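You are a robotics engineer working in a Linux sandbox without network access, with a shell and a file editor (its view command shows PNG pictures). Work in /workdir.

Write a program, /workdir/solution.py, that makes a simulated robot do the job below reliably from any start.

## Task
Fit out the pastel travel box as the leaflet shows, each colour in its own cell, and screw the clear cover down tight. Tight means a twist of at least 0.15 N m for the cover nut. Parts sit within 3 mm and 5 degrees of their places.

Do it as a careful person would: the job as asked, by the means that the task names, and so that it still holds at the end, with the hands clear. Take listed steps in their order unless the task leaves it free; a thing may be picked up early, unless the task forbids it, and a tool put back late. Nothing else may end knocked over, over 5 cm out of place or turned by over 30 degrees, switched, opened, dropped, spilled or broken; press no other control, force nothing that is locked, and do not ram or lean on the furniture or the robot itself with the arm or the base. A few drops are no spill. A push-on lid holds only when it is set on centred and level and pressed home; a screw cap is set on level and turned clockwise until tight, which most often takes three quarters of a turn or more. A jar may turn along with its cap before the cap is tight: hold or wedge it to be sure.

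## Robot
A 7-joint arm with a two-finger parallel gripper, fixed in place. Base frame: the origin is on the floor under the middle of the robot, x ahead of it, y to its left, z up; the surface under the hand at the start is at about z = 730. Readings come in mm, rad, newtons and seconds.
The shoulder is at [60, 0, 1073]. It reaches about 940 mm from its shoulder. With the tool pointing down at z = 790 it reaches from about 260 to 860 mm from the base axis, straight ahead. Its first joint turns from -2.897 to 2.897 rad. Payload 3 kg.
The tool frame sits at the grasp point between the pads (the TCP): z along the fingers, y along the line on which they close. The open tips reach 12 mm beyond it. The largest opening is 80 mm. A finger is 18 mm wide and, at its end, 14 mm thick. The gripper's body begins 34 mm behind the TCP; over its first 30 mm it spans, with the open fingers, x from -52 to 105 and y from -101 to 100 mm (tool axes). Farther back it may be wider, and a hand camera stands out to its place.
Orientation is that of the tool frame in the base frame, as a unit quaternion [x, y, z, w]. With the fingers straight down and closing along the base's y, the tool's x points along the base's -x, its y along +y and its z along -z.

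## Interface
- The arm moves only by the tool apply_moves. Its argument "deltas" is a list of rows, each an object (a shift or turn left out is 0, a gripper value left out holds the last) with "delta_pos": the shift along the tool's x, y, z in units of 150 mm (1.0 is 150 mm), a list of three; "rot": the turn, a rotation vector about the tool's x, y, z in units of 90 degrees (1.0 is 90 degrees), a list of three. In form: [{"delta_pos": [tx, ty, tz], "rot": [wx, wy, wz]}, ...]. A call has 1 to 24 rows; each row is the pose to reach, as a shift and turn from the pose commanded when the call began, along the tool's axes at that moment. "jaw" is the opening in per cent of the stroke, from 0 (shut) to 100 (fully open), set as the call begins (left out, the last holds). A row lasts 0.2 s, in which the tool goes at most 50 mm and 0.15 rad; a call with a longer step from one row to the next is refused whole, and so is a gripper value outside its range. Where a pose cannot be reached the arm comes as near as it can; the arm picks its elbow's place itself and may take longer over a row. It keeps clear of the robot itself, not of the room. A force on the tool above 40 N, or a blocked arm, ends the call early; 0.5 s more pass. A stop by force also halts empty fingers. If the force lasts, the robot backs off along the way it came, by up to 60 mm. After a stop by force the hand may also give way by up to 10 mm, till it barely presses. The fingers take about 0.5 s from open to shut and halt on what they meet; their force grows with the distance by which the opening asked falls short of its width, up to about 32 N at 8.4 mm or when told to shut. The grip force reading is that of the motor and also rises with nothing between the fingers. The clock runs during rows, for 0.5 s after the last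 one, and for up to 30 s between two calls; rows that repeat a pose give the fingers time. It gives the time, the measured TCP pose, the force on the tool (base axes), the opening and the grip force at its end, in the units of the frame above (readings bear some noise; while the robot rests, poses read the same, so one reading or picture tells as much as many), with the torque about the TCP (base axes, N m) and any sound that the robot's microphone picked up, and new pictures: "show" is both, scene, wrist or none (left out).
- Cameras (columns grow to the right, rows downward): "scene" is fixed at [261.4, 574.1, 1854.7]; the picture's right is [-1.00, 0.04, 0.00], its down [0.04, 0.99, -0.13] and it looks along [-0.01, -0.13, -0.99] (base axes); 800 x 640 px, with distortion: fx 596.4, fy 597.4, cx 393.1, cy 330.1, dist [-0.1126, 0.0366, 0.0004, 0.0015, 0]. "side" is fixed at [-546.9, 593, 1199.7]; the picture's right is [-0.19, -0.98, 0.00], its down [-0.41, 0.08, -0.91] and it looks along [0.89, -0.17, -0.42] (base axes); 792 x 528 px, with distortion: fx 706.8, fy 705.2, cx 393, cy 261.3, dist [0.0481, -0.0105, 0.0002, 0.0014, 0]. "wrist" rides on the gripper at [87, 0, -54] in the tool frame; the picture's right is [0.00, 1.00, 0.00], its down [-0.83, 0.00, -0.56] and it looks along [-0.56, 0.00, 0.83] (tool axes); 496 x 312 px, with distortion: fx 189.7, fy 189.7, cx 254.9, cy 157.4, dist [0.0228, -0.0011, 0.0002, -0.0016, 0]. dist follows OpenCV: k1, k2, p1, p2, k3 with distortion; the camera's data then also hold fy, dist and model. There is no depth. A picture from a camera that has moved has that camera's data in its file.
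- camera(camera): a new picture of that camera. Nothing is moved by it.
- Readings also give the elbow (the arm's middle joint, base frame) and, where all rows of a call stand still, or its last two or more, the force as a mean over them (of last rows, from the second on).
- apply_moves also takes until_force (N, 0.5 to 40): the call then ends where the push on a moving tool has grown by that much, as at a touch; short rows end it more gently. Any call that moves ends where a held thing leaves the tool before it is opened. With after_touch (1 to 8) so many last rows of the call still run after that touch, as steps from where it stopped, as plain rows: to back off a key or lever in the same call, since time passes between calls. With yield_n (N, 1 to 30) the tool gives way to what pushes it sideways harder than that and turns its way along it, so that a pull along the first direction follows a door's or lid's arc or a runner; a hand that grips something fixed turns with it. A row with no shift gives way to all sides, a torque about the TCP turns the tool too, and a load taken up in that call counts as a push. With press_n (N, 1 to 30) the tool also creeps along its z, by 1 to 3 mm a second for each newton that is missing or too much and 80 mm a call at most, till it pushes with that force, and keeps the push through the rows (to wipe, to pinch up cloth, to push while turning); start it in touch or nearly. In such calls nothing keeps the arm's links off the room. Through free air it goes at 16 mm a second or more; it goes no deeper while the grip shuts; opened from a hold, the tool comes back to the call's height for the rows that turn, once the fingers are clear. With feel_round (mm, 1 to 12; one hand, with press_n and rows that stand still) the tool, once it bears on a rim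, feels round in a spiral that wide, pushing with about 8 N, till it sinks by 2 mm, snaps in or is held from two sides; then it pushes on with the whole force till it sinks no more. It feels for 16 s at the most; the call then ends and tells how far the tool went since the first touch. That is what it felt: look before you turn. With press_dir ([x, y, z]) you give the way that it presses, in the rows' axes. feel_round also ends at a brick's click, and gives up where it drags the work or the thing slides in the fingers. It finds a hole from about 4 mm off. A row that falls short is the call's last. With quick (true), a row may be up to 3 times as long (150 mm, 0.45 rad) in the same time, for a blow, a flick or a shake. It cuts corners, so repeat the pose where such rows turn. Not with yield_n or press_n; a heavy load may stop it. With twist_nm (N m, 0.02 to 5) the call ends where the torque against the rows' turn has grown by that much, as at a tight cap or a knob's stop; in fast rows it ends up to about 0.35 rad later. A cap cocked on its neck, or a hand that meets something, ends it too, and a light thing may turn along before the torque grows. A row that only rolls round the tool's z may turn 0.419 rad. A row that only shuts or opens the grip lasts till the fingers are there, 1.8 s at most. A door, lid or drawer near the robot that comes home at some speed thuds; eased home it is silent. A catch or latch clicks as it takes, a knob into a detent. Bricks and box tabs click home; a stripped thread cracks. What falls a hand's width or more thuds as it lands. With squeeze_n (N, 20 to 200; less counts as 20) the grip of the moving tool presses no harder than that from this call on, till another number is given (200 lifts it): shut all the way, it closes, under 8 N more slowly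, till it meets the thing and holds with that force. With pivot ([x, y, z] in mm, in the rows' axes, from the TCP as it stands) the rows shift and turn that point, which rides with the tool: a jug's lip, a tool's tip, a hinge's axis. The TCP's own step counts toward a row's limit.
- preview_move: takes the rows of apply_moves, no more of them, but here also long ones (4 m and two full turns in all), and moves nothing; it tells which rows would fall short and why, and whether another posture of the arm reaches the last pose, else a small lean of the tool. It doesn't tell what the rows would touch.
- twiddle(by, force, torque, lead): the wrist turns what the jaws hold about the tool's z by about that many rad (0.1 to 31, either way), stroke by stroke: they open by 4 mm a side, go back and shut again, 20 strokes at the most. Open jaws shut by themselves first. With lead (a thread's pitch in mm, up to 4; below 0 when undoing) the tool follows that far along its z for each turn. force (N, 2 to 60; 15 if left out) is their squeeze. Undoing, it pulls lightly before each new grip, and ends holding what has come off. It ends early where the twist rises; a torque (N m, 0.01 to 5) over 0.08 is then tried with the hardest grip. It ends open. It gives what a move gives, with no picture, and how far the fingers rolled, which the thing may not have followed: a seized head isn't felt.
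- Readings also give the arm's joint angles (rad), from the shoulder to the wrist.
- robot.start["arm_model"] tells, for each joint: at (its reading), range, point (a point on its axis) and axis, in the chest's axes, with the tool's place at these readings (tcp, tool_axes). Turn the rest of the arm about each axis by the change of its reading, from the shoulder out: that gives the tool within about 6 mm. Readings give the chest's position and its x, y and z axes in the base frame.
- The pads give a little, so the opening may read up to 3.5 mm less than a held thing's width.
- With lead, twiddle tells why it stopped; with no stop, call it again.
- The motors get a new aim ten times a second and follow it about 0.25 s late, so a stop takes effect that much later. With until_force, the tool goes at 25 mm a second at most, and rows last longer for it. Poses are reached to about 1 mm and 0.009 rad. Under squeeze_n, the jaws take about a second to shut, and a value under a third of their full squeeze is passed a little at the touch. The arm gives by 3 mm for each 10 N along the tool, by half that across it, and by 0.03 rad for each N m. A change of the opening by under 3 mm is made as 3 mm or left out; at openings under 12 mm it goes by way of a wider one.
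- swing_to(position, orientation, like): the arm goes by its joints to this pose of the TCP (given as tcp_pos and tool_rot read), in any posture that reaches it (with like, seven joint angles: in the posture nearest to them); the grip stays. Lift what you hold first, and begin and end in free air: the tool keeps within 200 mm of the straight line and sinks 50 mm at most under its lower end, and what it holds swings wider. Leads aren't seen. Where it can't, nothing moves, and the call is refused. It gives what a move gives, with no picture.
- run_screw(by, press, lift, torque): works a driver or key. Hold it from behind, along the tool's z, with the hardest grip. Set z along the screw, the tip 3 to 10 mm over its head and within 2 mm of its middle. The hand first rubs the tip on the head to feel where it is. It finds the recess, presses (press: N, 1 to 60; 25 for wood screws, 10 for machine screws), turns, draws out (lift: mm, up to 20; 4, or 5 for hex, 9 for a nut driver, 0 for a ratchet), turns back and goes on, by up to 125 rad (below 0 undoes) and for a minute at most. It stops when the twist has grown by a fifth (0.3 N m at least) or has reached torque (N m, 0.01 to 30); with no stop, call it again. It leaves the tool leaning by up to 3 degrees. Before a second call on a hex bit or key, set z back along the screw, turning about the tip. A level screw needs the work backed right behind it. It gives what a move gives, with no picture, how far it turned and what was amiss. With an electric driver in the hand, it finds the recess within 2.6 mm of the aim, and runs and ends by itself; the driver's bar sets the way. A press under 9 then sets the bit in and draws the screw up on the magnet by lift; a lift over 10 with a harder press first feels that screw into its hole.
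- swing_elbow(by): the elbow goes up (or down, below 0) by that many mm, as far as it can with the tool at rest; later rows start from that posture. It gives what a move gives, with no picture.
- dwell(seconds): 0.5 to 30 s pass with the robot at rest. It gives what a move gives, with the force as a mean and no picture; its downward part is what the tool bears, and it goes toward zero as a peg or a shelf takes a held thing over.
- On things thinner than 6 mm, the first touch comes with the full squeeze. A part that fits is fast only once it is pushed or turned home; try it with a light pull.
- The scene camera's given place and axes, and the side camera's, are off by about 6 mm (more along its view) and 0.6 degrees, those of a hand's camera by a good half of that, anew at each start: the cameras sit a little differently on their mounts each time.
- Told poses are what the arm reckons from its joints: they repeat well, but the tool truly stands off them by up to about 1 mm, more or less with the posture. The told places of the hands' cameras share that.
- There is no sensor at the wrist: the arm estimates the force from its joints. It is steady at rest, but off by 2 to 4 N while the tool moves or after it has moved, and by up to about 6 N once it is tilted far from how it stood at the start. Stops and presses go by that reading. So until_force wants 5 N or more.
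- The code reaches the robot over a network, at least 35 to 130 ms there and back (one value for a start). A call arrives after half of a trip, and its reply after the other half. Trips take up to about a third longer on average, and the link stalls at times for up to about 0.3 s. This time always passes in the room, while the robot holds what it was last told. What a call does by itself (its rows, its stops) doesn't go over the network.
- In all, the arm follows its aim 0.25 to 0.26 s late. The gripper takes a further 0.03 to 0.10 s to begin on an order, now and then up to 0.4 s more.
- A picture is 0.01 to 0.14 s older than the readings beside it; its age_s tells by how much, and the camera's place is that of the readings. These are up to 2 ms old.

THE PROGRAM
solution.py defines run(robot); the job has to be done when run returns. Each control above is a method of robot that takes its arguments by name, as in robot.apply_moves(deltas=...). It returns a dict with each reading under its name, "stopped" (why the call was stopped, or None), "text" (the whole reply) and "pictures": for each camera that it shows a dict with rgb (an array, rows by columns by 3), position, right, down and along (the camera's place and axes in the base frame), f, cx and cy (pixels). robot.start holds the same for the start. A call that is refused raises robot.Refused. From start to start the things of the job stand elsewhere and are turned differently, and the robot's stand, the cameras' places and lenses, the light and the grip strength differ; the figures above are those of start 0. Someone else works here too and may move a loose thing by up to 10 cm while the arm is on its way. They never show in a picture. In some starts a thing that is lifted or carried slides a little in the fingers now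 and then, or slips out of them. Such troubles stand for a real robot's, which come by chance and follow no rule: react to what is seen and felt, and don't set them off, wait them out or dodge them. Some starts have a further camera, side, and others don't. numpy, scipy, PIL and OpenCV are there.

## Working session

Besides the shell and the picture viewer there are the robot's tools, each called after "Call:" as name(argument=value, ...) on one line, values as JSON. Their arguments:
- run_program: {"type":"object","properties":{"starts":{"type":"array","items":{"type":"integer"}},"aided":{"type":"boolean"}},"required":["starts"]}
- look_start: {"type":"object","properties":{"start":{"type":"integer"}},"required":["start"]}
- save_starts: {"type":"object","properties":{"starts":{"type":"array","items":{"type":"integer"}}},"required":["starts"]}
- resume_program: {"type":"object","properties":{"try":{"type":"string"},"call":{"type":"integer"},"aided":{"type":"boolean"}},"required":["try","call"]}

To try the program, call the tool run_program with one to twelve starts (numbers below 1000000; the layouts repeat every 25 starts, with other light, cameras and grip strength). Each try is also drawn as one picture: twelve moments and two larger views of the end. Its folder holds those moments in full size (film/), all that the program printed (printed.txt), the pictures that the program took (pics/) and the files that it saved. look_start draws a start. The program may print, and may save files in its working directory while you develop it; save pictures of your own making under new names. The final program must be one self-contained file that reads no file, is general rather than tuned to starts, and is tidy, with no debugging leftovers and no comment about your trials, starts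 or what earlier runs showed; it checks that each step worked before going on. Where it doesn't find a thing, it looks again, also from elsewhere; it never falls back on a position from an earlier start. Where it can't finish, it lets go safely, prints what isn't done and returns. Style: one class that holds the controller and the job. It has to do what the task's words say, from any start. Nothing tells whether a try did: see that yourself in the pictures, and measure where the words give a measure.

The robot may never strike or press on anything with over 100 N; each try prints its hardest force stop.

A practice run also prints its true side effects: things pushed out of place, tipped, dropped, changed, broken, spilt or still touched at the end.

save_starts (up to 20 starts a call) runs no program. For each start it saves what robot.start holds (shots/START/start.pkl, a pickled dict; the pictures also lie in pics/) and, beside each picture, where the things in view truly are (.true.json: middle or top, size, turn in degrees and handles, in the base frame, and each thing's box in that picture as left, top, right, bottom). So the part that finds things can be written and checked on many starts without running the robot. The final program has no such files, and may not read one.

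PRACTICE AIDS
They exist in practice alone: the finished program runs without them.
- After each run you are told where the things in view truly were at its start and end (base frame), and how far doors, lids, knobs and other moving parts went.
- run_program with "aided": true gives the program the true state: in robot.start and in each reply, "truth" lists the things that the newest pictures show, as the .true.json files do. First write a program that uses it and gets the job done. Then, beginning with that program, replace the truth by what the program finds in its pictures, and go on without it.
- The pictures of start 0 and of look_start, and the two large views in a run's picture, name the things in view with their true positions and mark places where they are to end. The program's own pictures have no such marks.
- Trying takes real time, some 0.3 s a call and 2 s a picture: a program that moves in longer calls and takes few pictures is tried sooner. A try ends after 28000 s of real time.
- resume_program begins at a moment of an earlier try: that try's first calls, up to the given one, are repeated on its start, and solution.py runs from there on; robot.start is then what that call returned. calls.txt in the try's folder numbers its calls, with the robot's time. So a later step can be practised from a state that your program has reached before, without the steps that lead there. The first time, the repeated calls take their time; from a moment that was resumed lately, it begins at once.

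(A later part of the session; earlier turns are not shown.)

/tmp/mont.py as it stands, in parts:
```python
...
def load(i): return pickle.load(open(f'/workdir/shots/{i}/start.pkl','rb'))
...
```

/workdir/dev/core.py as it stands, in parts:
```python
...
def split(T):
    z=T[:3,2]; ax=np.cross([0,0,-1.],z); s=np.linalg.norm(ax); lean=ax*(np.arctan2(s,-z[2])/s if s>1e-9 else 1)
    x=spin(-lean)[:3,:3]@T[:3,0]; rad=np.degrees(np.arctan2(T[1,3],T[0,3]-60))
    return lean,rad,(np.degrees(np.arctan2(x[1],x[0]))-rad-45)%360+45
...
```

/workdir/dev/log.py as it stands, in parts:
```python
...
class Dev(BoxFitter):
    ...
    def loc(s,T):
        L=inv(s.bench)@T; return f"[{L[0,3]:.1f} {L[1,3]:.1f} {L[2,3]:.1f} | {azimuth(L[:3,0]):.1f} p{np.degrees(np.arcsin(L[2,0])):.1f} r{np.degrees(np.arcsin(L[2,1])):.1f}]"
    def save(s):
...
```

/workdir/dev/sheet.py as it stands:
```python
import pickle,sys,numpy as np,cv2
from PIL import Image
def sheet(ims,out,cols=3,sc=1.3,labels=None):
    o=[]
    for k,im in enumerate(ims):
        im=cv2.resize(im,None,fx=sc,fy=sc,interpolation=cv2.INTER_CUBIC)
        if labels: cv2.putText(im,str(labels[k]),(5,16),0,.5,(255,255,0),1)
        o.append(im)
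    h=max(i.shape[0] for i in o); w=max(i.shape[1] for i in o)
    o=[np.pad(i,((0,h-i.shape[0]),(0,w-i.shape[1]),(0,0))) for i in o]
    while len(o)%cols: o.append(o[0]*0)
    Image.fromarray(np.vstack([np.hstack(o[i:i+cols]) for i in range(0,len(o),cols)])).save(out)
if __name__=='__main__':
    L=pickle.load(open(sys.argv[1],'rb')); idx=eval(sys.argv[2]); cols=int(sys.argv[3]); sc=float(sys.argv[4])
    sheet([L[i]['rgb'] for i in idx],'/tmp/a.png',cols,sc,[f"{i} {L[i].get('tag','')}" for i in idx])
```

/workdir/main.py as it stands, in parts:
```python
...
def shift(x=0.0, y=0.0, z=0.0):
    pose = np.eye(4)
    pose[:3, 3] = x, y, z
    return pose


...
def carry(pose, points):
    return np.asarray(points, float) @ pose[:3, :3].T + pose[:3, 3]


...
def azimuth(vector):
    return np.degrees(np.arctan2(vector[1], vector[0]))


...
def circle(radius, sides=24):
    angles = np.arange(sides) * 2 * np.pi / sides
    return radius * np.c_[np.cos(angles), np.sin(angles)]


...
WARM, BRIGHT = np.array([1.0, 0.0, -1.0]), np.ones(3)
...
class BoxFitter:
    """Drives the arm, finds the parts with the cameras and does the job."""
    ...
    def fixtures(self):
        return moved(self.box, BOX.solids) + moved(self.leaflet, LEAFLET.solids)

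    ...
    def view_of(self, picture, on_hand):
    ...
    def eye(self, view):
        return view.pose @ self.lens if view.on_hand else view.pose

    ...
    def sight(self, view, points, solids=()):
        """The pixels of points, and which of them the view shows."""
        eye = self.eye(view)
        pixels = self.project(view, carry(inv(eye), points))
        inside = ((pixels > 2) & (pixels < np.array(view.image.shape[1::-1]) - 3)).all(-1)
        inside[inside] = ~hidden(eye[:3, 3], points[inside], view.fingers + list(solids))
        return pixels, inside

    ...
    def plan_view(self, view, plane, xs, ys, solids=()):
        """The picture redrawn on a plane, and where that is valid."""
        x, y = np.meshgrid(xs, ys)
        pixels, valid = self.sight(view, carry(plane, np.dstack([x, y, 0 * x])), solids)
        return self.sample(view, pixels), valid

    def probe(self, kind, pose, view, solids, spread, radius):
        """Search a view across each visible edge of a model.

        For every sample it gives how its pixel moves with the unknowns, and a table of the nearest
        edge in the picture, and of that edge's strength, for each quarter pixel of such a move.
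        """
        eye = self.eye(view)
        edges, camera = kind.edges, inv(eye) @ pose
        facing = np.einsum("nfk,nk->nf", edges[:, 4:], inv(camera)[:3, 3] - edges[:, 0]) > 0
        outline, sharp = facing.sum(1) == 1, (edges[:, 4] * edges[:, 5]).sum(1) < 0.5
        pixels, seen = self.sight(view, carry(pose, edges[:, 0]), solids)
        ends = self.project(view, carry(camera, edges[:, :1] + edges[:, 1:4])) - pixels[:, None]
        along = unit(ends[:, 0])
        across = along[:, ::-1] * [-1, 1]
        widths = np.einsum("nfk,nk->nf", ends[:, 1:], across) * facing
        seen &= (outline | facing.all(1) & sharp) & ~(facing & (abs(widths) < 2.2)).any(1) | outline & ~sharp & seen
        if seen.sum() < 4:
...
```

Call:
run_program(starts=[1,2,3,4,5,6,7,8,9,10,11,12], aided=true)

```text
start 1: the program ran to its end; ended at 77 s after 66 calls; force stops 0; side effects: none; picture: runs/010_start1/film.png
truly, at the start (base frame, mm): pastel travel box middle [429.0, 387.0, 764.0], turned -45.0 degrees; short divider middle [378.0, 619.0, 747.0], turned -45.0 degrees; short divider middle [325.0, 684.0, 747.0], turned -126.0 degrees; short divider middle [593.0, 404.0, 747.0], turned -45.0 degrees; long divider middle [352.0, 221.0, 747.0], turned 135.0 degrees; long divider middle [352.0, 310.0, 747.0], turned -45.0 degrees; jumbo pastel middle [204.0, 674.0, 748.0], turned -28.0 degrees; jumbo pastel middle [126.0, 648.0, 748.0], turned 48.0 degrees; jumbo pastel middle [183.0, 558.0, 748.0], turned -105.0 degrees; jumbo pastel middle [6.0, 692.0, 739.0], turned -20.0 degrees; jumbo pastel middle [289.0, 524.0, 748.0], turned -144.0 degrees; jumbo pastel middle [323.0, 609.0, 748.0], turned 16.0 degrees; jumbo pastel middle [120.0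, 748.0, 739.0], turned 138.0 degrees; jumbo pastel middle [436.0, 553.0, 748.0], turned -126.0 degrees; jumbo pastel middle [218.0, 433.0, 748.0], turned 64.0 degrees; jumbo pastel middle [186.0, 762.0, 745.0], turned 133.0 degrees
truly, at the end (base frame, mm): pastel travel box middle [429.0, 387.0, 764.0], turned -45.0 degrees; short divider middle [378.0, 619.0, 747.0], turned -45.0 degrees; short divider middle [325.0, 684.0, 747.0], turned -126.0 degrees; short divider middle [593.0, 404.0, 747.0], turned -45.0 degrees; long divider middle [352.0, 221.0, 747.0], turned 135.0 degrees; long divider middle [352.0, 310.0, 747.0], turned -45.0 degrees; jumbo pastel middle [204.0, 674.0, 748.0], turned -28.0 degrees; jumbo pastel middle [126.0, 648.0, 748.0], turned 48.0 degrees; jumbo pastel middle [183.0, 558.0, 748.0], turned -105.0 degrees; jumbo pastel middle [6.0, 692.0, 739.0], turned -20.0 degrees; jumbo pastel middle [289.0, 524.0, 748.0], turned -144.0 degrees; jumbo pastel middle [323.0, 609.0, 748.0], turned 16.0 degrees; jumbo pastel middle [120.0, 748.0, 739.0], turned 138.0 degrees; jumbo pastel middle [436.0, 553.0, 748.0], turned -126.0 degrees; jumbo pastel middle [218.0, 433.0, 748.0], turned 64.0 degrees; jumbo pastel middle [186.0, 762.0, 745.0], turned 133.0 degrees
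leaflet [-18.8 152.3 0.0 | 0.0 p0.0 r0.0] box [-0.0 0.0 0.0 | -0.0 p0.0 r0.0]
done 77.3 67.39970207214355

start 2: the program ran to its end; ended at 80 s after 65 calls; force stops 0; side effects: none; picture: runs/010_start2/film.png
truly, at the start (base frame, mm): pastel travel box middle [436.0, 391.0, 764.0], turned -44.0 degrees; short divider middle [382.0, 622.0, 747.0], turned -44.0 degrees; short divider middle [491.0, 516.0, 747.0], turned -44.0 degrees; short divider middle [599.0, 410.0, 747.0], turned -44.0 degrees; long divider middle [334.0, 287.0, 747.0], turned -44.0 degrees; long divider middle [359.0, 313.0, 747.0], turned -44.0 degrees; jumbo pastel middle [173.0, 686.0, 748.0], turned 100.0 degrees; jumbo pastel middle [220.0, 611.0, 748.0], turned 78.0 degrees; jumbo pastel middle [278.0, 531.0, 748.0], turned -50.0 degrees; jumbo pastel middle [46.0, 526.0, 748.0], turned 148.0 degrees; jumbo pastel middle [124.0, 725.0, 739.0], turned -151.0 degrees; jumbo pastel middle [243.0, 692.0, 748.0], turned 117.0 degrees; jumbo pastel middle [160.0, 545.0, 748.0], turned -55.0 degrees; jumbo pastel middle [318.0, 704.0, 748.0], turned -94.0 degrees; jumbo pastel middle [301.0, 577.0, 748.0], turned -45.0 degrees; jumbo pastel middle [201.0, 748.0, 748.0], turned 163.0 degrees
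truly, at the end (base frame, mm): pastel travel box middle [436.0, 391.0, 764.0], turned -44.0 degrees; short divider middle [382.0, 622.0, 747.0], turned -44.0 degrees; short divider middle [491.0, 516.0, 747.0], turned -44.0 degrees; short divider middle [599.0, 410.0, 747.0], turned -44.0 degrees; long divider middle [334.0, 287.0, 747.0], turned -44.0 degrees; long divider middle [359.0, 313.0, 747.0], turned -44.0 degrees; jumbo pastel middle [173.0, 686.0, 748.0], turned 100.0 degrees; jumbo pastel middle [220.0, 611.0, 748.0], turned 78.0 degrees; jumbo pastel middle [278.0, 531.0, 748.0], turned -50.0 degrees; jumbo pastel middle [46.0, 526.0, 748.0], turned 148.0 degrees; jumbo pastel middle [124.0, 725.0, 739.0], turned -151.0 degrees; jumbo pastel middle [243.0, 692.0, 748.0], turned 117.0 degrees; jumbo pastel middle [160.0, 545.0, 748.0], turned -55.0 degrees; jumbo pastel middle [318.0, 704.0, 748.0], turned -94.0 degrees; jumbo pastel middle [301.0, 577.0, 748.0], turned -45.0 degrees; jumbo pastel middle [201.0, 748.0, 748.0], turned 163.0 degrees
leaflet [-19.9 152.6 0.0 | -0.0 p0.0 r0.0] box [-0.0 0.0 0.0 | -0.0 p0.0 r0.0]
done 79.6 68.86106634140015

start 3: the program ran to its end; ended at 78 s after 66 calls; force stops 0; side effects: none; picture: runs/010_start3/film.png
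truly, at the start (base frame, mm): pastel travel box middle [429.0, 387.0, 764.0], turned -45.0 degrees; short divider middle [322.0, 713.0, 747.0], turned -149.0 degrees; short divider middle [486.0, 511.0, 747.0], turned -45.0 degrees; short divider middle [593.0, 404.0, 747.0], turned -45.0 degrees; long divider middle [356.0, 229.0, 747.0], turned 128.0 degrees; long divider middle [243.0, 424.0, 747.0], turned -48.0 degrees; jumbo pastel middle [120.0, 527.0, 748.0], turned 51.0 degrees; jumbo pastel middle [182.0, 641.0, 748.0], turned 143.0 degrees; jumbo pastel middle [103.0, 592.0, 748.0], turned -167.0 degrees; jumbo pastel middle [14.0, 678.0, 739.0], turned 45.0 degrees; jumbo pastel middle [40.0, 628.0, 739.0], turned -105.0 degrees; jumbo pastel middle [377.0, 595.0, 748.0], turned -52.0 degrees; jumbo pastel middle [98.0, 733.0, 739.0], turned -179.0 degrees; jumbo pastel middle [315.0, 571.0, 748.0], turned -49.0 degrees; jumbo pastel middle [239.0, 587.0, 748.0], turned -31.0 degrees; jumbo pastel middle [178.0, 718.0, 748.0], turned 52.0 degrees
truly, at the end (base frame, mm): pastel travel box middle [430.0, 387.0, 764.0], turned -45.0 degrees; short divider middle [322.0, 713.0, 747.0], turned -149.0 degrees; short divider middle [486.0, 511.0, 747.0], turned -45.0 degrees; short divider middle [593.0, 404.0, 747.0], turned -45.0 degrees; long divider middle [356.0, 229.0, 747.0], turned 128.0 degrees; long divider middle [243.0, 424.0, 747.0], turned -48.0 degrees; jumbo pastel middle [120.0, 527.0, 748.0], turned 51.0 degrees; jumbo pastel middle [182.0, 641.0, 748.0], turned 143.0 degrees; jumbo pastel middle [103.0, 592.0, 748.0], turned -167.0 degrees; jumbo pastel middle [14.0, 678.0, 739.0], turned 45.0 degrees; jumbo pastel middle [40.0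, 628.0, 739.0], turned -105.0 degrees; jumbo pastel middle [377.0, 595.0, 748.0], turned -52.0 degrees; jumbo pastel middle [98.0, 733.0, 739.0], turned -179.0 degrees; jumbo pastel middle [315.0, 571.0, 748.0], turned -49.0 degrees; jumbo pastel middle [239.0, 587.0, 748.0], turned -31.0 degrees; jumbo pastel middle [178.0, 718.0, 748.0], turned 52.0 degrees
leaflet [-18.6 152.5 0.0 | 0.0 p0.0 r0.0] box [-0.0 0.0 0.0 | -0.0 p0.0 r0.0]
done 77.6 62.17419981956482

start 4: the program ran to its end; ended at 73 s after 66 calls; force stops 0; side effects: none; picture: runs/010_start4/film.png
truly, at the start (base frame, mm): pastel travel box middle [493.0, -323.0, 764.0], turned -135.0 degrees; short divider middle [917.0, -109.0, 738.0], turned 124.0 degrees; short divider middle [617.0, -380.0, 747.0], turned -135.0 degrees; short divider middle [510.0, -487.0, 747.0], turned -135.0 degrees; long divider middle [390.0, -221.0, 747.0], turned -135.0 degrees; long divider middle [416.0, -246.0, 747.0], turned -135.0 degrees; jumbo pastel middle [861.0, 78.0, 739.0], turned 76.0 degrees; jumbo pastel middle [692.0, -61.0, 748.0], turned 57.0 degrees; jumbo pastel middle [611.0, -130.0, 748.0], turned -8.0 degrees; jumbo pastel middle [697.0, 64.0, 748.0], turned -45.0 degrees; jumbo pastel middle [635.0, 8.0, 748.0], turned 18.0 degrees; jumbo pastel middle [812.0, -269.0, 748.0], turned -39.0 degrees; jumbo pastel middle [579.0, -67.0, 748.0], turned -44.0 degrees; jumbo pastel middle [723.0, -244.0, 748.0], turned -33.0 degrees; jumbo pastel middle [541.0, -111.0, 748.0], turned -108.0 degrees; jumbo pastel middle [846.0, -185.0, 748.0], turned -100.0 degrees
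truly, at the end (base frame, mm): pastel travel box middle [493.0, -323.0, 764.0], turned -135.0 degrees; short divider middle [917.0, -109.0, 738.0], turned 124.0 degrees; short divider middle [617.0, -380.0, 747.0], turned -135.0 degrees; short divider middle [510.0, -487.0, 747.0], turned -135.0 degrees; long divider middle [390.0, -221.0, 747.0], turned -135.0 degrees; long divider middle [416.0, -246.0, 747.0], turned -135.0 degrees; jumbo pastel middle [861.0, 78.0, 739.0], turned 76.0 degrees; jumbo pastel middle [692.0, -61.0, 748.0], turned 57.0 degrees; jumbo pastel middle [611.0, -130.0, 748.0], turned -8.0 degrees; jumbo pastel middle [697.0, 64.0, 748.0], turned -45.0 degrees; jumbo pastel middle [635.0, 8.0, 748.0], turned 18.0 degrees; jumbo pastel middle [812.0, -269.0, 748.0], turned -39.0 degrees; jumbo pastel middle [579.0, -67.0, 748.0], turned -44.0 degrees; jumbo pastel middle [723.0, -244.0, 748.0], turned -33.0 degrees; jumbo pastel middle [541.0, -111.0, 748.0], turned -108.0 degrees; jumbo pastel middle [846.0, -185.0, 748.0], turned -100.0 degrees
leaflet [-18.7 153.0 0.0 | 0.2 p0.0 r0.0] box [-0.0 0.0 0.0 | -0.0 p0.0 r0.0]
done 72.8 54.719364166259766

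start 5: the program ran to its end; ended at 75 s after 66 calls; force stops 0; side effects: none; picture: runs/010_start5/film.png
truly, at the start (base frame, mm): pastel travel box middle [590.0, 63.0, 764.0], turned -89.0 degrees; short divider middle [725.0, 497.0, 739.0], turned -24.0 degrees; short divider middle [711.0, 372.0, 747.0], turned -58.0 degrees; short divider middle [720.0, -39.0, 747.0], turned -89.0 degrees; long divider middle [445.0, 60.0, 747.0], turned -89.0 degrees; long divider middle [481.0, 61.0, 747.0], turned -89.0 degrees; jumbo pastel middle [575.0, 356.0, 748.0], turned -90.0 degrees; jumbo pastel middle [462.0, 594.0, 739.0], turned -115.0 degrees; jumbo pastel middle [575.0, 261.0, 748.0], turned -128.0 degrees; jumbo pastel middle [424.0, 423.0, 748.0], turned -69.0 degrees; jumbo pastel middle [502.0, 258.0, 748.0], turned 21.0 degrees; jumbo pastel middle [634.0, 357.0, 748.0], turned -92.0 degrees; jumbo pastel middle [476.0, 528.0, 739.0], turned -142.0 degrees; jumbo pastel middle [661.0, 268.0, 748.0], turned -155.0 degrees; jumbo pastel middle [524.0, 323.0, 748.0], turned 9.0 degrees; jumbo pastel middle [640.0, 408.0, 748.0], turned 172.0 degrees
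truly, at the end (base frame, mm): pastel travel box middle [590.0, 63.0, 764.0], turned -89.0 degrees; short divider middle [725.0, 497.0, 739.0], turned -24.0 degrees; short divider middle [711.0, 372.0, 747.0], turned -58.0 degrees; short divider middle [720.0, -39.0, 747.0], turned -89.0 degrees; long divider middle [445.0, 60.0, 747.0], turned -89.0 degrees; long divider middle [481.0, 61.0, 747.0], turned -89.0 degrees; jumbo pastel middle [575.0, 356.0, 748.0], turned -90.0 degrees; jumbo pastel middle [462.0, 594.0, 739.0], turned -115.0 degrees; jumbo pastel middle [575.0, 261.0, 748.0], turned -128.0 degrees; jumbo pastel middle [424.0, 423.0, 748.0], turned -69.0 degrees; jumbo pastel middle [502.0, 258.0, 748.0], turned 21.0 degrees; jumbo pastel middle [634.0, 357.0, 748.0], turned -92.0 degrees; jumbo pastel middle [476.0, 528.0, 739.0], turned -142.0 degrees; jumbo pastel middle [661.0, 268.0, 748.0], turned -155.0 degrees; jumbo pastel middle [524.0, 323.0, 748.0], turned 9.0 degrees; jumbo pastel middle [640.0, 408.0, 748.0], turned 172.0 degrees
leaflet [-19.5 152.6 0.0 | -0.0 p0.0 r0.0] box [0.0 0.0 0.0 | -0.0 p0.0 r0.0]
done 74.7 54.25950384140015

start 6: the program ran to its end; ended at 76 s after 66 calls; force stops 0; side effects: none; picture: runs/010_start6/film.png
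truly, at the start (base frame, mm): pastel travel box middle [598.0, 24.0, 764.0], turned -89.0 degrees; short divider middle [751.0, 358.0, 747.0], turned -115.0 degrees; short divider middle [724.0, 75.0, 747.0], turned -89.0 degrees; short divider middle [707.0, -116.0, 747.0], turned 98.0 degrees; long divider middle [452.0, 21.0, 747.0], turned -89.0 degrees; long divider middle [488.0, 22.0, 747.0], turned -89.0 degrees; jumbo pastel middle [431.0, 353.0, 748.0], turned -119.0 degrees; jumbo pastel middle [422.0, 278.0, 748.0], turned -89.0 degrees; jumbo pastel middle [588.0, 318.0, 748.0], turned -55.0 degrees; jumbo pastel middle [458.0, 280.0, 748.0], turned 84.0 degrees; jumbo pastel middle [512.0, 398.0, 748.0], turned -116.0 degrees; jumbo pastel middle [641.0, 318.0, 748.0], turned -92.0 degrees; jumbo pastel middle [501.0, 538.0, 739.0], turned -10.0 degrees; jumbo pastel middle [675.0, 329.0, 748.0], turned 93.0 degrees; jumbo pastel middle [581.0, 413.0, 748.0], turned 75.0 degrees; jumbo pastel middle [699.0, 247.0, 748.0], turned 171.0 degrees
truly, at the end (base frame, mm): pastel travel box middle [598.0, 24.0, 764.0], turned -89.0 degrees; short divider middle [751.0, 358.0, 747.0], turned -115.0 degrees; short divider middle [724.0, 75.0, 747.0], turned -89.0 degrees; short divider middle [707.0, -116.0, 747.0], turned 98.0 degrees; long divider middle [452.0, 21.0, 747.0], turned -89.0 degrees; long divider middle [488.0, 22.0, 747.0], turned -89.0 degrees; jumbo pastel middle [431.0, 353.0, 748.0], turned -119.0 degrees; jumbo pastel middle [422.0, 278.0, 748.0], turned -89.0 degrees; jumbo pastel middle [588.0, 318.0, 748.0], turned -55.0 degrees; jumbo pastel middle [458.0, 280.0, 748.0], turned 84.0 degrees; jumbo pastel middle [512.0, 398.0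, 748.0], turned -116.0 degrees; jumbo pastel middle [641.0, 318.0, 748.0], turned -92.0 degrees; jumbo pastel middle [501.0, 538.0, 739.0], turned -10.0 degrees; jumbo pastel middle [675.0, 329.0, 748.0], turned 93.0 degrees; jumbo pastel middle [581.0, 413.0, 748.0], turned 75.0 degrees; jumbo pastel middle [699.0, 247.0, 748.0], turned 171.0 degrees
leaflet [-20.1 152.4 0.0 | -0.1 p0.0 r0.0] box [0.0 0.0 0.0 | -0.0 p0.0 r0.0]
done 76.2 57.88779020309448

start 7: the program ran to its end; ended at 75 s after 65 calls; force stops 0; side effects: none; picture: runs/010_start7/film.png
truly, at the start (base frame, mm): pastel travel box middle [415.0, 360.0, 764.0], turned -45.0 degrees; short divider middle [362.0, 592.0, 747.0], turned -45.0 degrees; short divider middle [470.0, 485.0, 747.0], turned -45.0 degrees; short divider middle [579.0, 378.0, 747.0], turned -45.0 degrees; long divider middle [313.0, 257.0, 747.0], turned -45.0 degrees; long divider middle [388.0, 250.0, 747.0], turned -42.0 degrees; jumbo pastel middle [110.0, 682.0, 744.0], turned 127.0 degrees; jumbo pastel middle [87.0, 443.0, 748.0], turned 146.0 degrees; jumbo pastel middle [118.0, 519.0, 748.0], turned -42.0 degrees; jumbo pastel middle [-32.0, 630.0, 739.0], turned 54.0 degrees; jumbo pastel middle [45.0, 535.0, 748.0], turned -2.0 degrees; jumbo pastel middle [203.0, 753.0, 747.0], turned 97.0 degrees; jumbo pastel middle [239.0, 501.0, 748.0], turned -31.0 degrees; jumbo pastel middle [183.0, 660.0, 748.0], turned -10.0 degrees; jumbo pastel middle [175.0, 546.0, 748.0], turned 54.0 degrees; jumbo pastel middle [266.0, 707.0, 748.0], turned 8.0 degrees
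truly, at the end (base frame, mm): pastel travel box middle [415.0, 360.0, 764.0], turned -45.0 degrees; short divider middle [362.0, 592.0, 747.0], turned -45.0 degrees; short divider middle [470.0, 485.0, 747.0], turned -45.0 degrees; short divider middle [579.0, 378.0, 747.0], turned -45.0 degrees; long divider middle [313.0, 257.0, 747.0], turned -45.0 degrees; long divider middle [388.0, 250.0, 747.0], turned -42.0 degrees; jumbo pastel middle [110.0, 682.0, 744.0], turned 127.0 degrees; jumbo pastel middle [87.0, 443.0, 748.0], turned 146.0 degrees; jumbo pastel middle [118.0, 519.0, 748.0], turned -42.0 degrees; jumbo pastel middle [-32.0, 630.0, 739.0], turned 54.0 degrees; jumbo pastel middle [45.0, 535.0, 748.0], turned -2.0 degrees; jumbo pastel middle [203.0, 753.0, 747.0], turned 97.0 degrees; jumbo pastel middle [239.0, 501.0, 748.0], turned -31.0 degrees; jumbo pastel middle [183.0, 660.0, 748.0], turned -10.0 degrees; jumbo pastel middle [175.0, 546.0, 748.0], turned 54.0 degrees; jumbo pastel middle [266.0, 707.0, 748.0], turned 8.0 degrees
leaflet [-18.8 152.5 0.0 | 0.1 p0.0 r0.0] box [-0.0 0.0 0.0 | -0.0 p0.0 r0.0]
done 74.6 66.05931496620178

start 8: the program ran to its end; ended at 75 s after 66 calls; force stops 0; side effects: none; picture: runs/010_start8/film.png
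truly, at the start (base frame, mm): pastel travel box middle [419.0, 422.0, 764.0], turned -44.0 degrees; short divider middle [363.0, 653.0, 747.0], turned -44.0 degrees; short divider middle [410.0, 571.0, 747.0], turned -39.0 degrees; short divider middle [582.0, 442.0, 747.0], turned -44.0 degrees; long divider middle [320.0, 275.0, 747.0], turned 138.0 degrees; long divider middle [343.0, 343.0, 747.0], turned -44.0 degrees; jumbo pastel middle [96.0, 744.0, 739.0], turned 56.0 degrees; jumbo pastel middle [99.0, 631.0, 748.0], turned -46.0 degrees; jumbo pastel middle [13.0, 576.0, 748.0], turned -61.0 degrees; jumbo pastel middle [1.0, 652.0, 739.0], turned 35.0 degrees; jumbo pastel middle [153.0, 677.0, 748.0], turned 8.0 degrees; jumbo pastel middle [317.0, 624.0, 748.0], turned 83.0 degrees; jumbo pastel middle [197.0, 610.0, 748.0], turned 25.0 degrees; jumbo pastel middle [331.0, 733.0, 748.0], turned -37.0 degrees; jumbo pastel middle [234.0, 514.0, 748.0], turned -84.0 degrees; jumbo pastel middle [265.0, 762.0, 748.0], turned 138.0 degrees
truly, at the end (base frame, mm): pastel travel box middle [419.0, 422.0, 764.0], turned -44.0 degrees; short divider middle [363.0, 653.0, 747.0], turned -44.0 degrees; short divider middle [410.0, 571.0, 747.0], turned -39.0 degrees; short divider middle [582.0, 442.0, 747.0], turned -44.0 degrees; long divider middle [320.0, 275.0, 747.0], turned 138.0 degrees; long divider middle [343.0, 343.0, 747.0], turned -44.0 degrees; jumbo pastel middle [96.0, 744.0, 739.0], turned 56.0 degrees; jumbo pastel middle [99.0, 631.0, 748.0], turned -46.0 degrees; jumbo pastel middle [13.0, 576.0, 748.0], turned -61.0 degrees; jumbo pastel middle [1.0, 652.0, 739.0], turned 35.0 degrees; jumbo pastel middle [153.0, 677.0, 748.0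], turned 8.0 degrees; jumbo pastel middle [317.0, 624.0, 748.0], turned 83.0 degrees; jumbo pastel middle [197.0, 610.0, 748.0], turned 25.0 degrees; jumbo pastel middle [331.0, 733.0, 748.0], turned -37.0 degrees; jumbo pastel middle [234.0, 514.0, 748.0], turned -84.0 degrees; jumbo pastel middle [265.0, 762.0, 748.0], turned 138.0 degrees
leaflet [-19.2 152.7 0.0 | -0.0 p0.0 r0.0] box [0.0 -0.0 0.0 | 0.0 p0.0 r0.0]
done 75.3 67.81879448890686

start 9: the program ran to its end; ended at 74 s after 65 calls; force stops 0; side effects: none; picture: runs/010_start9/film.png
truly, at the start (base frame, mm): pastel travel box middle [442.0, 446.0, 764.0], turned -45.0 degrees; short divider middle [391.0, 678.0, 747.0], turned -45.0 degrees; short divider middle [499.0, 570.0, 747.0], turned -45.0 degrees; short divider middle [606.0, 462.0, 747.0], turned -45.0 degrees; long divider middle [306.0, 334.0, 747.0], turned 129.0 degrees; long divider middle [365.0, 369.0, 747.0], turned -45.0 degrees; jumbo pastel middle [71.0, 764.0, 739.0], turned 91.0 degrees; jumbo pastel middle [134.0, 551.0, 748.0], turned 11.0 degrees; jumbo pastel middle [286.0, 588.0, 748.0], turned -51.0 degrees; jumbo pastel middle [86.0, 592.0, 748.0], turned 13.0 degrees; jumbo pastel middle [157.0, 708.0, 748.0], turned -24.0 degrees; jumbo pastel middle [218.0, 820.0, 748.0], turned -14.0 degrees; jumbo pastel middle [35.0, 705.0, 739.0], turned -1.0 degrees; jumbo pastel middle [382.0, 768.0, 748.0], turned -56.0 degrees; jumbo pastel middle [214.0, 539.0, 748.0], turned 50.0 degrees; jumbo pastel middle [285.0, 707.0, 748.0], turned -41.0 degrees
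truly, at the end (base frame, mm): pastel travel box middle [442.0, 446.0, 764.0], turned -45.0 degrees; short divider middle [391.0, 678.0, 747.0], turned -45.0 degrees; short divider middle [499.0, 570.0, 747.0], turned -45.0 degrees; short divider middle [606.0, 462.0, 747.0], turned -45.0 degrees; long divider middle [306.0, 334.0, 747.0], turned 129.0 degrees; long divider middle [365.0, 369.0, 747.0], turned -45.0 degrees; jumbo pastel middle [71.0, 764.0, 739.0], turned 91.0 degrees; jumbo pastel middle [134.0, 551.0, 748.0], turned 11.0 degrees; jumbo pastel middle [286.0, 588.0, 748.0], turned -51.0 degrees; jumbo pastel middle [86.0, 592.0, 748.0], turned 13.0 degrees; jumbo pastel middle [157.0, 708.0, 748.0], turned -24.0 degrees; jumbo pastel middle [218.0, 820.0, 748.0], turned -14.0 degrees; jumbo pastel middle [35.0, 705.0, 739.0], turned -1.0 degrees; jumbo pastel middle [382.0, 768.0, 748.0], turned -56.0 degrees; jumbo pastel middle [214.0, 539.0, 748.0], turned 50.0 degrees; jumbo pastel middle [285.0, 707.0, 748.0], turned -41.0 degrees
leaflet [-19.1 152.6 0.0 | 0.1 p0.0 r0.0] box [0.0 0.0 0.0 | -0.0 p0.0 r0.0]
done 74.0 65.35693597793579

start 10: the program ran to its end; ended at 75 s after 66 calls; force stops 0; side effects: none; picture: runs/010_start10/film.png
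truly, at the start (base frame, mm): pastel travel box middle [577.0, 70.0, 764.0], turned -90.0 degrees; short divider middle [716.0, 367.0, 747.0], turned -137.0 degrees; short divider middle [705.0, 118.0, 747.0], turned -90.0 degrees; short divider middle [705.0, -34.0, 747.0], turned -90.0 degrees; long divider middle [432.0, 70.0, 747.0], turned -90.0 degrees; long divider middle [468.0, 70.0, 747.0], turned -90.0 degrees; jumbo pastel middle [504.0, 449.0, 748.0], turned -32.0 degrees; jumbo pastel middle [493.0, 307.0, 748.0], turned 66.0 degrees; jumbo pastel middle [505.0, 517.0, 739.0], turned -173.0 degrees; jumbo pastel middle [415.0, 243.0, 748.0], turned -162.0 degrees; jumbo pastel middle [561.0, 262.0, 748.0], turned 5.0 degrees; jumbo pastel middle [627.0, 363.0, 748.0], turned -93.0 degrees; jumbo pastel middle [528.0, 576.0, 739.0], turned 73.0 degrees; jumbo pastel middle [627.0, 281.0, 748.0], turned -94.0 degrees; jumbo pastel middle [612.0, 452.0, 748.0], turned 30.0 degrees; jumbo pastel middle [677.0, 450.0, 748.0], turned -59.0 degrees
truly, at the end (base frame, mm): pastel travel box middle [577.0, 70.0, 764.0], turned -90.0 degrees; short divider middle [716.0, 367.0, 747.0], turned -137.0 degrees; short divider middle [705.0, 118.0, 747.0], turned -90.0 degrees; short divider middle [705.0, -34.0, 747.0], turned -90.0 degrees; long divider middle [432.0, 70.0, 747.0], turned -90.0 degrees; long divider middle [468.0, 70.0, 747.0], turned -90.0 degrees; jumbo pastel middle [504.0, 449.0, 748.0], turned -32.0 degrees; jumbo pastel middle [493.0, 307.0, 748.0], turned 66.0 degrees; jumbo pastel middle [505.0, 517.0, 739.0], turned -173.0 degrees; jumbo pastel middle [415.0, 243.0, 748.0], turned -162.0 degrees; jumbo pastel middle [561.0,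 262.0, 748.0], turned 5.0 degrees; jumbo pastel middle [627.0, 363.0, 748.0], turned -93.0 degrees; jumbo pastel middle [528.0, 576.0, 739.0], turned 73.0 degrees; jumbo pastel middle [627.0, 281.0, 748.0], turned -94.0 degrees; jumbo pastel middle [612.0, 452.0, 748.0], turned 30.0 degrees; jumbo pastel middle [677.0, 450.0, 748.0], turned -59.0 degrees
leaflet [-18.2 152.3 0.0 | 0.1 p0.0 r0.0] box [0.0 0.0 0.0 | 0.0 p0.0 r0.0]
done 74.9 65.45176720619202

start 11: the program ran to its end; ended at 80 s after 66 calls; force stops 0; side effects: none; picture: runs/010_start11/film.png
truly, at the start (base frame, mm): pastel travel box middle [594.0, 15.0, 764.0], turned -89.0 degrees; short divider middle [696.0, 130.0, 747.0], turned -82.0 degrees; short divider middle [721.0, 64.0, 747.0], turned -89.0 degrees; short divider middle [723.0, -88.0, 747.0], turned -89.0 degrees; long divider middle [449.0, 13.0, 747.0], turned -89.0 degrees; long divider middle [485.0, 13.0, 747.0], turned -89.0 degrees; jumbo pastel middle [581.0, 307.0, 748.0], turned -90.0 degrees; jumbo pastel middle [603.0, 414.0, 748.0], turned -24.0 degrees; jumbo pastel middle [531.0, 286.0, 748.0], turned -154.0 degrees; jumbo pastel middle [449.0, 346.0, 748.0], turned -58.0 degrees; jumbo pastel middle [446.0, 241.0, 748.0], turned 89.0 degrees; jumbo pastel middle [733.0, 320.0, 748.0], turned -139.0 degrees; jumbo pastel middle [451.0, 507.0, 739.0], turned 178.0 degrees; jumbo pastel middle [667.0, 315.0, 748.0], turned -160.0 degrees; jumbo pastel middle [522.0, 225.0, 748.0], turned -85.0 degrees; jumbo pastel middle [692.0, 245.0, 748.0], turned -34.0 degrees
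truly, at the end (base frame, mm): pastel travel box middle [594.0, 13.0, 764.0], turned -89.0 degrees; short divider middle [696.0, 130.0, 747.0], turned -82.0 degrees; short divider middle [721.0, 64.0, 747.0], turned -89.0 degrees; short divider middle [723.0, -88.0, 747.0], turned -89.0 degrees; long divider middle [449.0, 13.0, 747.0], turned -89.0 degrees; long divider middle [485.0, 13.0, 747.0], turned -89.0 degrees; jumbo pastel middle [581.0, 307.0, 748.0], turned -90.0 degrees; jumbo pastel middle [603.0, 414.0, 748.0], turned -24.0 degrees; jumbo pastel middle [531.0, 286.0, 748.0], turned -154.0 degrees; jumbo pastel middle [449.0, 346.0, 748.0], turned -58.0 degrees; jumbo pastel middle [446.0, 241.0, 748.0], turned 89.0 degrees; jumbo pastel middle [733.0, 320.0, 748.0], turned -139.0 degrees; jumbo pastel middle [451.0, 507.0, 739.0], turned 178.0 degrees; jumbo pastel middle [667.0, 315.0, 748.0], turned -160.0 degrees; jumbo pastel middle [522.0, 225.0, 748.0], turned -85.0 degrees; jumbo pastel middle [692.0, 245.0, 748.0], turned -34.0 degrees
leaflet [-19.7 152.6 0.0 | -0.0 p0.0 r0.0] box [0.0 0.0 0.0 | 0.0 p0.0 r0.0]
done 79.4 69.39616990089417

start 12: the program ran to its end; ended at 78 s after 66 calls; force stops 0; side effects: none; picture: runs/010_start12/film.png
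truly, at the start (base frame, mm): pastel travel box middle [465.0, 422.0, 764.0], turned -45.0 degrees; short divider middle [400.0, 763.0, 747.0], turned -94.0 degrees; short divider middle [521.0, 547.0, 747.0], turned -45.0 degrees; short divider middle [629.0, 439.0, 747.0], turned -45.0 degrees; long divider middle [392.0, 265.0, 747.0], turned 123.0 degrees; long divider middle [387.0, 345.0, 747.0], turned -45.0 degrees; jumbo pastel middle [268.0, 414.0, 748.0], turned -48.0 degrees; jumbo pastel middle [130.0, 794.0, 739.0], turned -49.0 degrees; jumbo pastel middle [333.0, 595.0, 748.0], turned -113.0 degrees; jumbo pastel middle [204.0, 555.0, 748.0], turned 15.0 degrees; jumbo pastel middle [134.0, 525.0, 748.0], turned 176.0 degrees; jumbo pastel middle [363.0, 663.0, 748.0], turned 104.0 degrees; jumbo pastel middle [212.0, 730.0, 748.0], turned -129.0 degrees; jumbo pastel middle [281.0, 762.0, 748.0], turned -144.0 degrees; jumbo pastel middle [49.0, 710.0, 739.0], turned -176.0 degrees; jumbo pastel middle [229.0, 820.0, 739.0], turned -123.0 degrees
truly, at the end (base frame, mm): pastel travel box middle [465.0, 422.0, 764.0], turned -45.0 degrees; short divider middle [400.0, 763.0, 747.0], turned -95.0 degrees; short divider middle [521.0, 547.0, 747.0], turned -45.0 degrees; short divider middle [629.0, 439.0, 747.0], turned -45.0 degrees; long divider middle [392.0, 265.0, 747.0], turned 123.0 degrees; long divider middle [387.0, 345.0, 747.0], turned -45.0 degrees; jumbo pastel middle [268.0, 414.0, 748.0], turned -48.0 degrees; jumbo pastel middle [130.0, 794.0, 739.0], turned -49.0 degrees; jumbo pastel middle [333.0, 595.0, 748.0], turned -113.0 degrees; jumbo pastel middle [204.0, 555.0, 748.0], turned 15.0 degrees; jumbo pastel middle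 [134.0, 525.0, 748.0], turned 176.0 degrees; jumbo pastel middle [363.0, 663.0, 748.0], turned 104.0 degrees; jumbo pastel middle [212.0, 730.0, 748.0], turned -129.0 degrees; jumbo pastel middle [281.0, 762.0, 748.0], turned -144.0 degrees; jumbo pastel middle [49.0, 710.0, 739.0], turned -176.0 degrees; jumbo pastel middle [229.0, 820.0, 739.0], turned -123.0 degrees
leaflet [-19.7 152.7 0.0 | -0.1 p0.0 r0.0] box [-0.0 0.0 0.0 | 0.0 p0.0 r0.0]
done 78.0 70.34640741348267
```

```bash
cd /workdir; grep -h settle runs/010_*/dbg.txt | cut -c1-190 | head -20; for k in 1 4 5 11; do grep fit runs/010_start$k/dbg.txt | sed -n '3,4p'; done
cat > dev/sh.py <<'E'
import sys,pickle; sys.path.insert(0,'/workdir/dev')
from sheet import sheet
L=pickle.load(open(sys.argv[1]+'/log.pkl','rb'))['log']; idx=eval(sys.argv[2]); cols=int(sys.argv[3]); sc=float(sys.argv[4])
sheet([L[i]['rgb'] for i in idx],'/tmp/a.png',cols,sc,[f"{i} {L[i].get('tag','')}" for i in idx])
E
python3 dev/sh.py runs/010_start5 "[i for i,l in enumerate(L) if l['tag']]" 4 0.9
```

```text
settle [430.0 104.0 186.0 | -90.0 p0.0 r0.0] [-1.9  1.4 -0.5] [ 0.2 -0.2 -0.3] [ 0.164  0.897  0.082  1.08  -0.07   1.162 -0.548] [ 0.21  0.9   0.    1.08  0.    1.17 -0.57]
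settle [430.0 104.0 186.0 | -90.0 p0.0 r0.0] [-1.3  0.1  1.3] [-0.3  0.  -0.1] [-0.665  0.721  0.194  1.405 -0.143  1.033 -0.447] [-0.52  0.7   0.    1.42  0.    1.02 -0.52]
settle [250.0 137.3 171.7 | -90.0 p10.0 r0.0] [ 0.5  1.5 -1. ] [ 0.3 -0.2  0.3] [-0.133  0.836 -0.271  1.222  0.147  1.267 -0.393] [-0.3   0.83 -0.02  1.21 -0.04  1.27 -0.31]
settle [250.0 104.0 186.0 | -90.0 p0.0 r0.0] [ 0.8 -1.4  0.3] [-0.2 -0.2  0.1] [ 0.267  0.761  0.26   1.344 -0.201  1.059 -0.227] [ 0.46  0.75 -0.    1.34 -0.    1.05 -0.33]
settle [430.0 104.0 186.0 | -90.0 p0.0 r0.0] [-1.8  0.7 -1.3] [ 0.1  0.  -0.3] [ 0.297  0.904 -0.136  1.068  0.113  1.175 -0.621] [ 0.21  0.89 -0.    1.08 -0.    1.17 -0.57]
settle [430.0 104.0 186.0 | -90.0 p0.0 r0.0] [ 1.9 -0.4 -0.8] [-0.  -0.1  0.2] [-1.054  0.78  -0.326  1.321  0.262  1.082 -0.632] [-1.28  0.76 -0.    1.32 -0.    1.06 -0.5 ]
settle [250.0 137.3 171.7 | -90.0 p10.0 r0.0] [-1.3  0.5  0.9] [-0.2  0.1 -0.2] [-0.017  0.801 -0.337  1.302  0.202  1.248 -0.379] [-0.24  0.76 -0.01  1.31 -0.04  1.23 -0.26]
settle [0.0 137.3 171.7 | -90.0 p10.0 r0.0] [ 1.1 -1.  -0.8] [-0.2 -0.2  0.3] [ 0.199  0.696 -0.213  1.449  0.152  1.183 -0.061] [0.04 0.69 0.   1.44 0.   1.18 0.02]
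settle [430.0 104.0 186.0 | -90.0 p0.0 r0.0] [-1.5  0.9  0.3] [ 0.   0.3 -0.2] [ 0.311  0.918 -0.072  1.038  0.056  1.19  -0.559] [ 0.27  0.91  0.    1.06  0.    1.18 -0.53]
fit 648 [436.87 392.09 738.04] -44.98 0.65 [ 0.82 -1.46 -1.59] [-0.36  0.13 -0.11] 0.3
fit 648 [436.86 392.13 737.4 ] -44.97 0.64 [ 0.79 -1.9  -1.08] [-0.39  0.14 -0.11] 0.5
fit 648 [ 498.64 -332.39  738.67] -134.75 0.68 [-0.15 -0.52 -4.68] [0.01 0.48 0.15] 0.4
fit 648 [ 498.65 -332.46  738.7 ] -134.77 0.68 [-0.16 -0.36 -4.74] [0.04 0.48 0.18] 0.3
fit 648 [599.85  62.91 739.  ] -89.02 0.68 [-0.16  0.31  0.28] [-0.01 -0.17 -0.09] 0.4
fit 648 [599.83  62.89 738.5 ] -89.03 0.65 [-0.12  0.05  0.64] [-0.   -0.18 -0.09] 0.3
fit 648 [603.18  15.29 738.78] -89.54 0.66 [ 0.74 -1.19  6.05] [-0.09 -0.29  0.2 ] 1.0
fit 648 [603.3   15.34 738.1 ] -89.51 0.65 [ 0.74 -1.43  6.53] [-0.06 -0.26  0.17] 0.6
```

View /tmp/a.png

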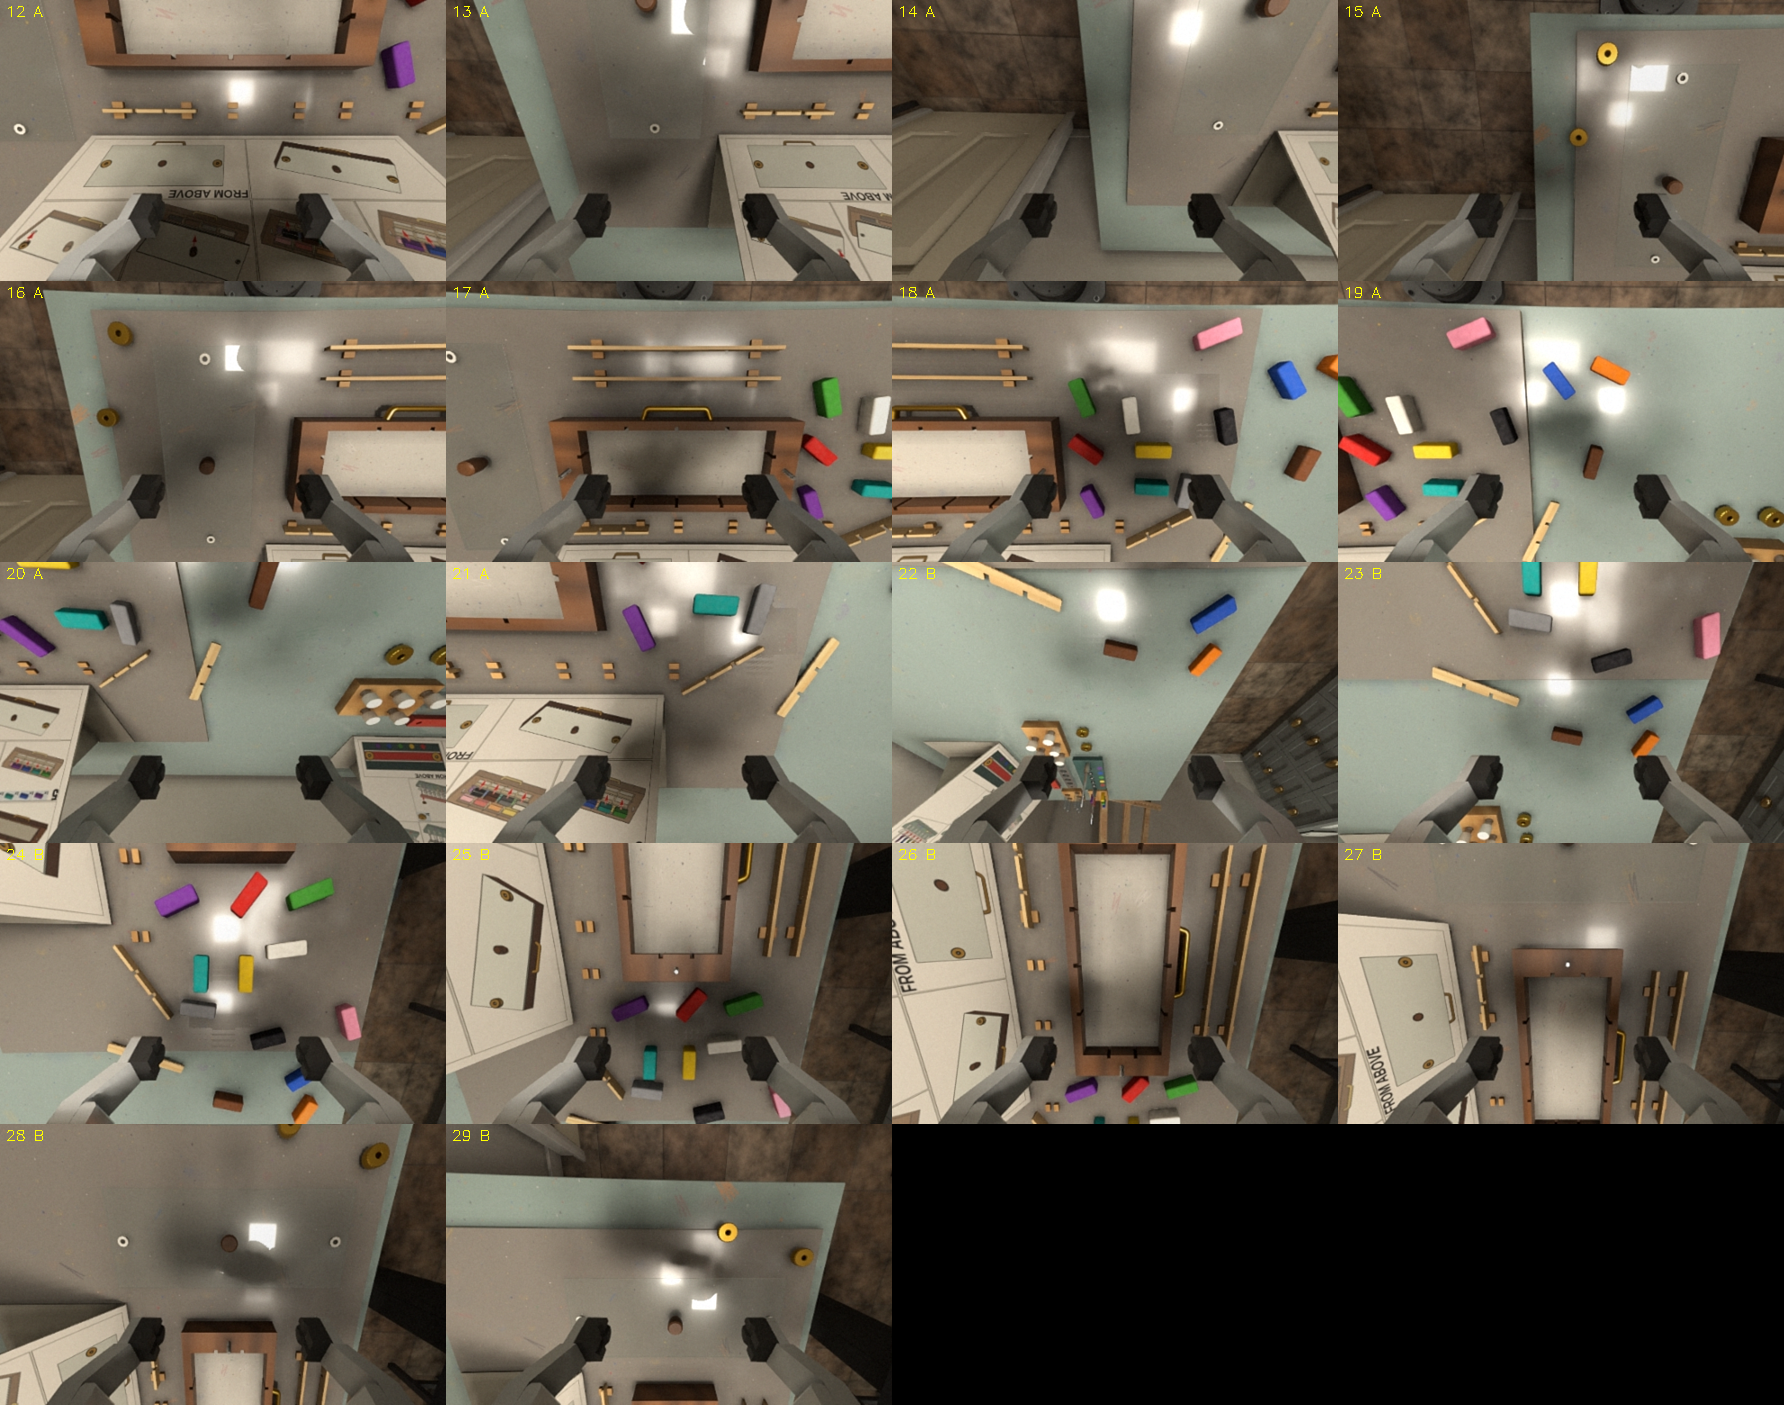

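```bash
cd /workdir; cat > dev/off.py <<'E'
import sys,pickle,json,glob,time; sys.path.insert(0,'/workdir'); sys.path.insert(0,'/workdir/dev')
from main import *
from sheet import sheet
def load(path):
    D=pickle.load(open(path+'/log.pkl','rb')); f=BoxFitter(SimpleNamespace(start=D['start']))
    f.box,f.bench,f.leaflet,f.lens=D['box'],D['bench'],D['leaflet'],D['lens']; V=[]
    for i,l in enumerate(D['log']):
        f.tool=l['tool']; f.width=l['width']; v=f.view_of(l,l['cam']=='wrist'); v.tag=l['tag']; v.truth=l['truth']; v.n=i; v.rgb=l['rgb']; V.append(v)
    f.D=D
    return f,V
def truths(V):
    T=[]
    for v in V:
        for t in v.truth or []:
            if not any(u['name']==t['name'] and norm(np.subtract(u['centre'],t['centre']))<8 for u in T): T.append(t)
    return T
def loc(s,T):
    L=inv(s.bench)@T; return f"[{L[0,3]:.1f} {L[1,3]:.1f} {L[2,3]:.1f} | {azimuth(L[:3,0]):.1f} p{np.degrees(np.arcsin(L[2,0])):.1f} r{np.degrees(np.arcsin(L[2,1])):.1f}]"
def draw(f,v,items,sc=2):
    im=cv2.resize(v.rgb,None,fx=sc,fy=sc,interpolation=cv2.INTER_CUBIC)
    for kind,pose in items:
        e=kind.edges; c=inv(pose)@f.eye(v); fa=(np.einsum("nfk,nk->nf", e[:, 4:], c[:3, 3] - e[:, 0]) > 0).any(1)
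        px,ok=f.sight(v,carry(pose,e[:,0]))
        for p in px[ok&fa]: cv2.circle(im,tuple(np.round(((p+.5)*sc-.5)*16).astype(int)),10,(0,255,0),-1,cv2.LINE_AA,4)
    return im
RUNS={int(p.split('start')[1]):p for p in sorted(glob.glob('/workdir/runs/009_*')+glob.glob('/workdir/runs/010_*'))}
E
cat > dev/t_map.py <<'E'
from off import *
ims=[]
for k in map(int,sys.argv[1:]):
    f,V=load(RUNS[k]); V=[v for v in V if v.tag]
    xs,ys=np.arange(-660,520,2.),np.arange(260,-230,-2.); t=time.time()
    for z in (17,):
        Z=0;W=0;N=0;C=0
        for v in V:
            im,ok=f.plan_view(v,f.bench@shift(z=z),xs,ys,f.fixtures()[8:9]); ok=cv2.erode(ok.astype(np.uint8),np.ones((3,3)))
            X,Y=np.meshgrid(xs,ys); d=carry(f.bench,np.dstack([X,Y,0*X+z]))-f.eye(v)[:3,3]; w=ok*(d[...,2]/norm(d,axis=2))**4
            L=np.log(im+15); g=L.mean(2,keepdims=True); F=np.dstack([g,2*(L-g)])
            G=cv2.Sobel(F,-1,1,0)/8+1j*cv2.Sobel(F,-1,0,1)/8; q=(G**2).sum(2); s=np.sqrt(abs(q)); Z=Z+w*q/(abs(q)+1e-9)*s/(s+.06); N=N+w
            W=W+w*np.clip((L@WARM-np.median((L@WARM)[ok>0])-.1)/.3,0,1); C=C+w[...,None]*im
        N=N+1e-3
        ims+=[np.uint8(np.clip(C/N[...,None]*1.2,0,255)),np.uint8(np.repeat(abs(Z/N)[...,None]*255,3,2)),np.uint8(np.repeat((W/N)[...,None]*255,3,2))]
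    print(time.time()-t)
sheet(ims,'/tmp/a.png',3,1.1)
E
cd dev; python3 t_map.py 5 1 3 11
```

```text
1.5918407440185547
1.55643630027771
1.535125494003296
1.546398639678955
```

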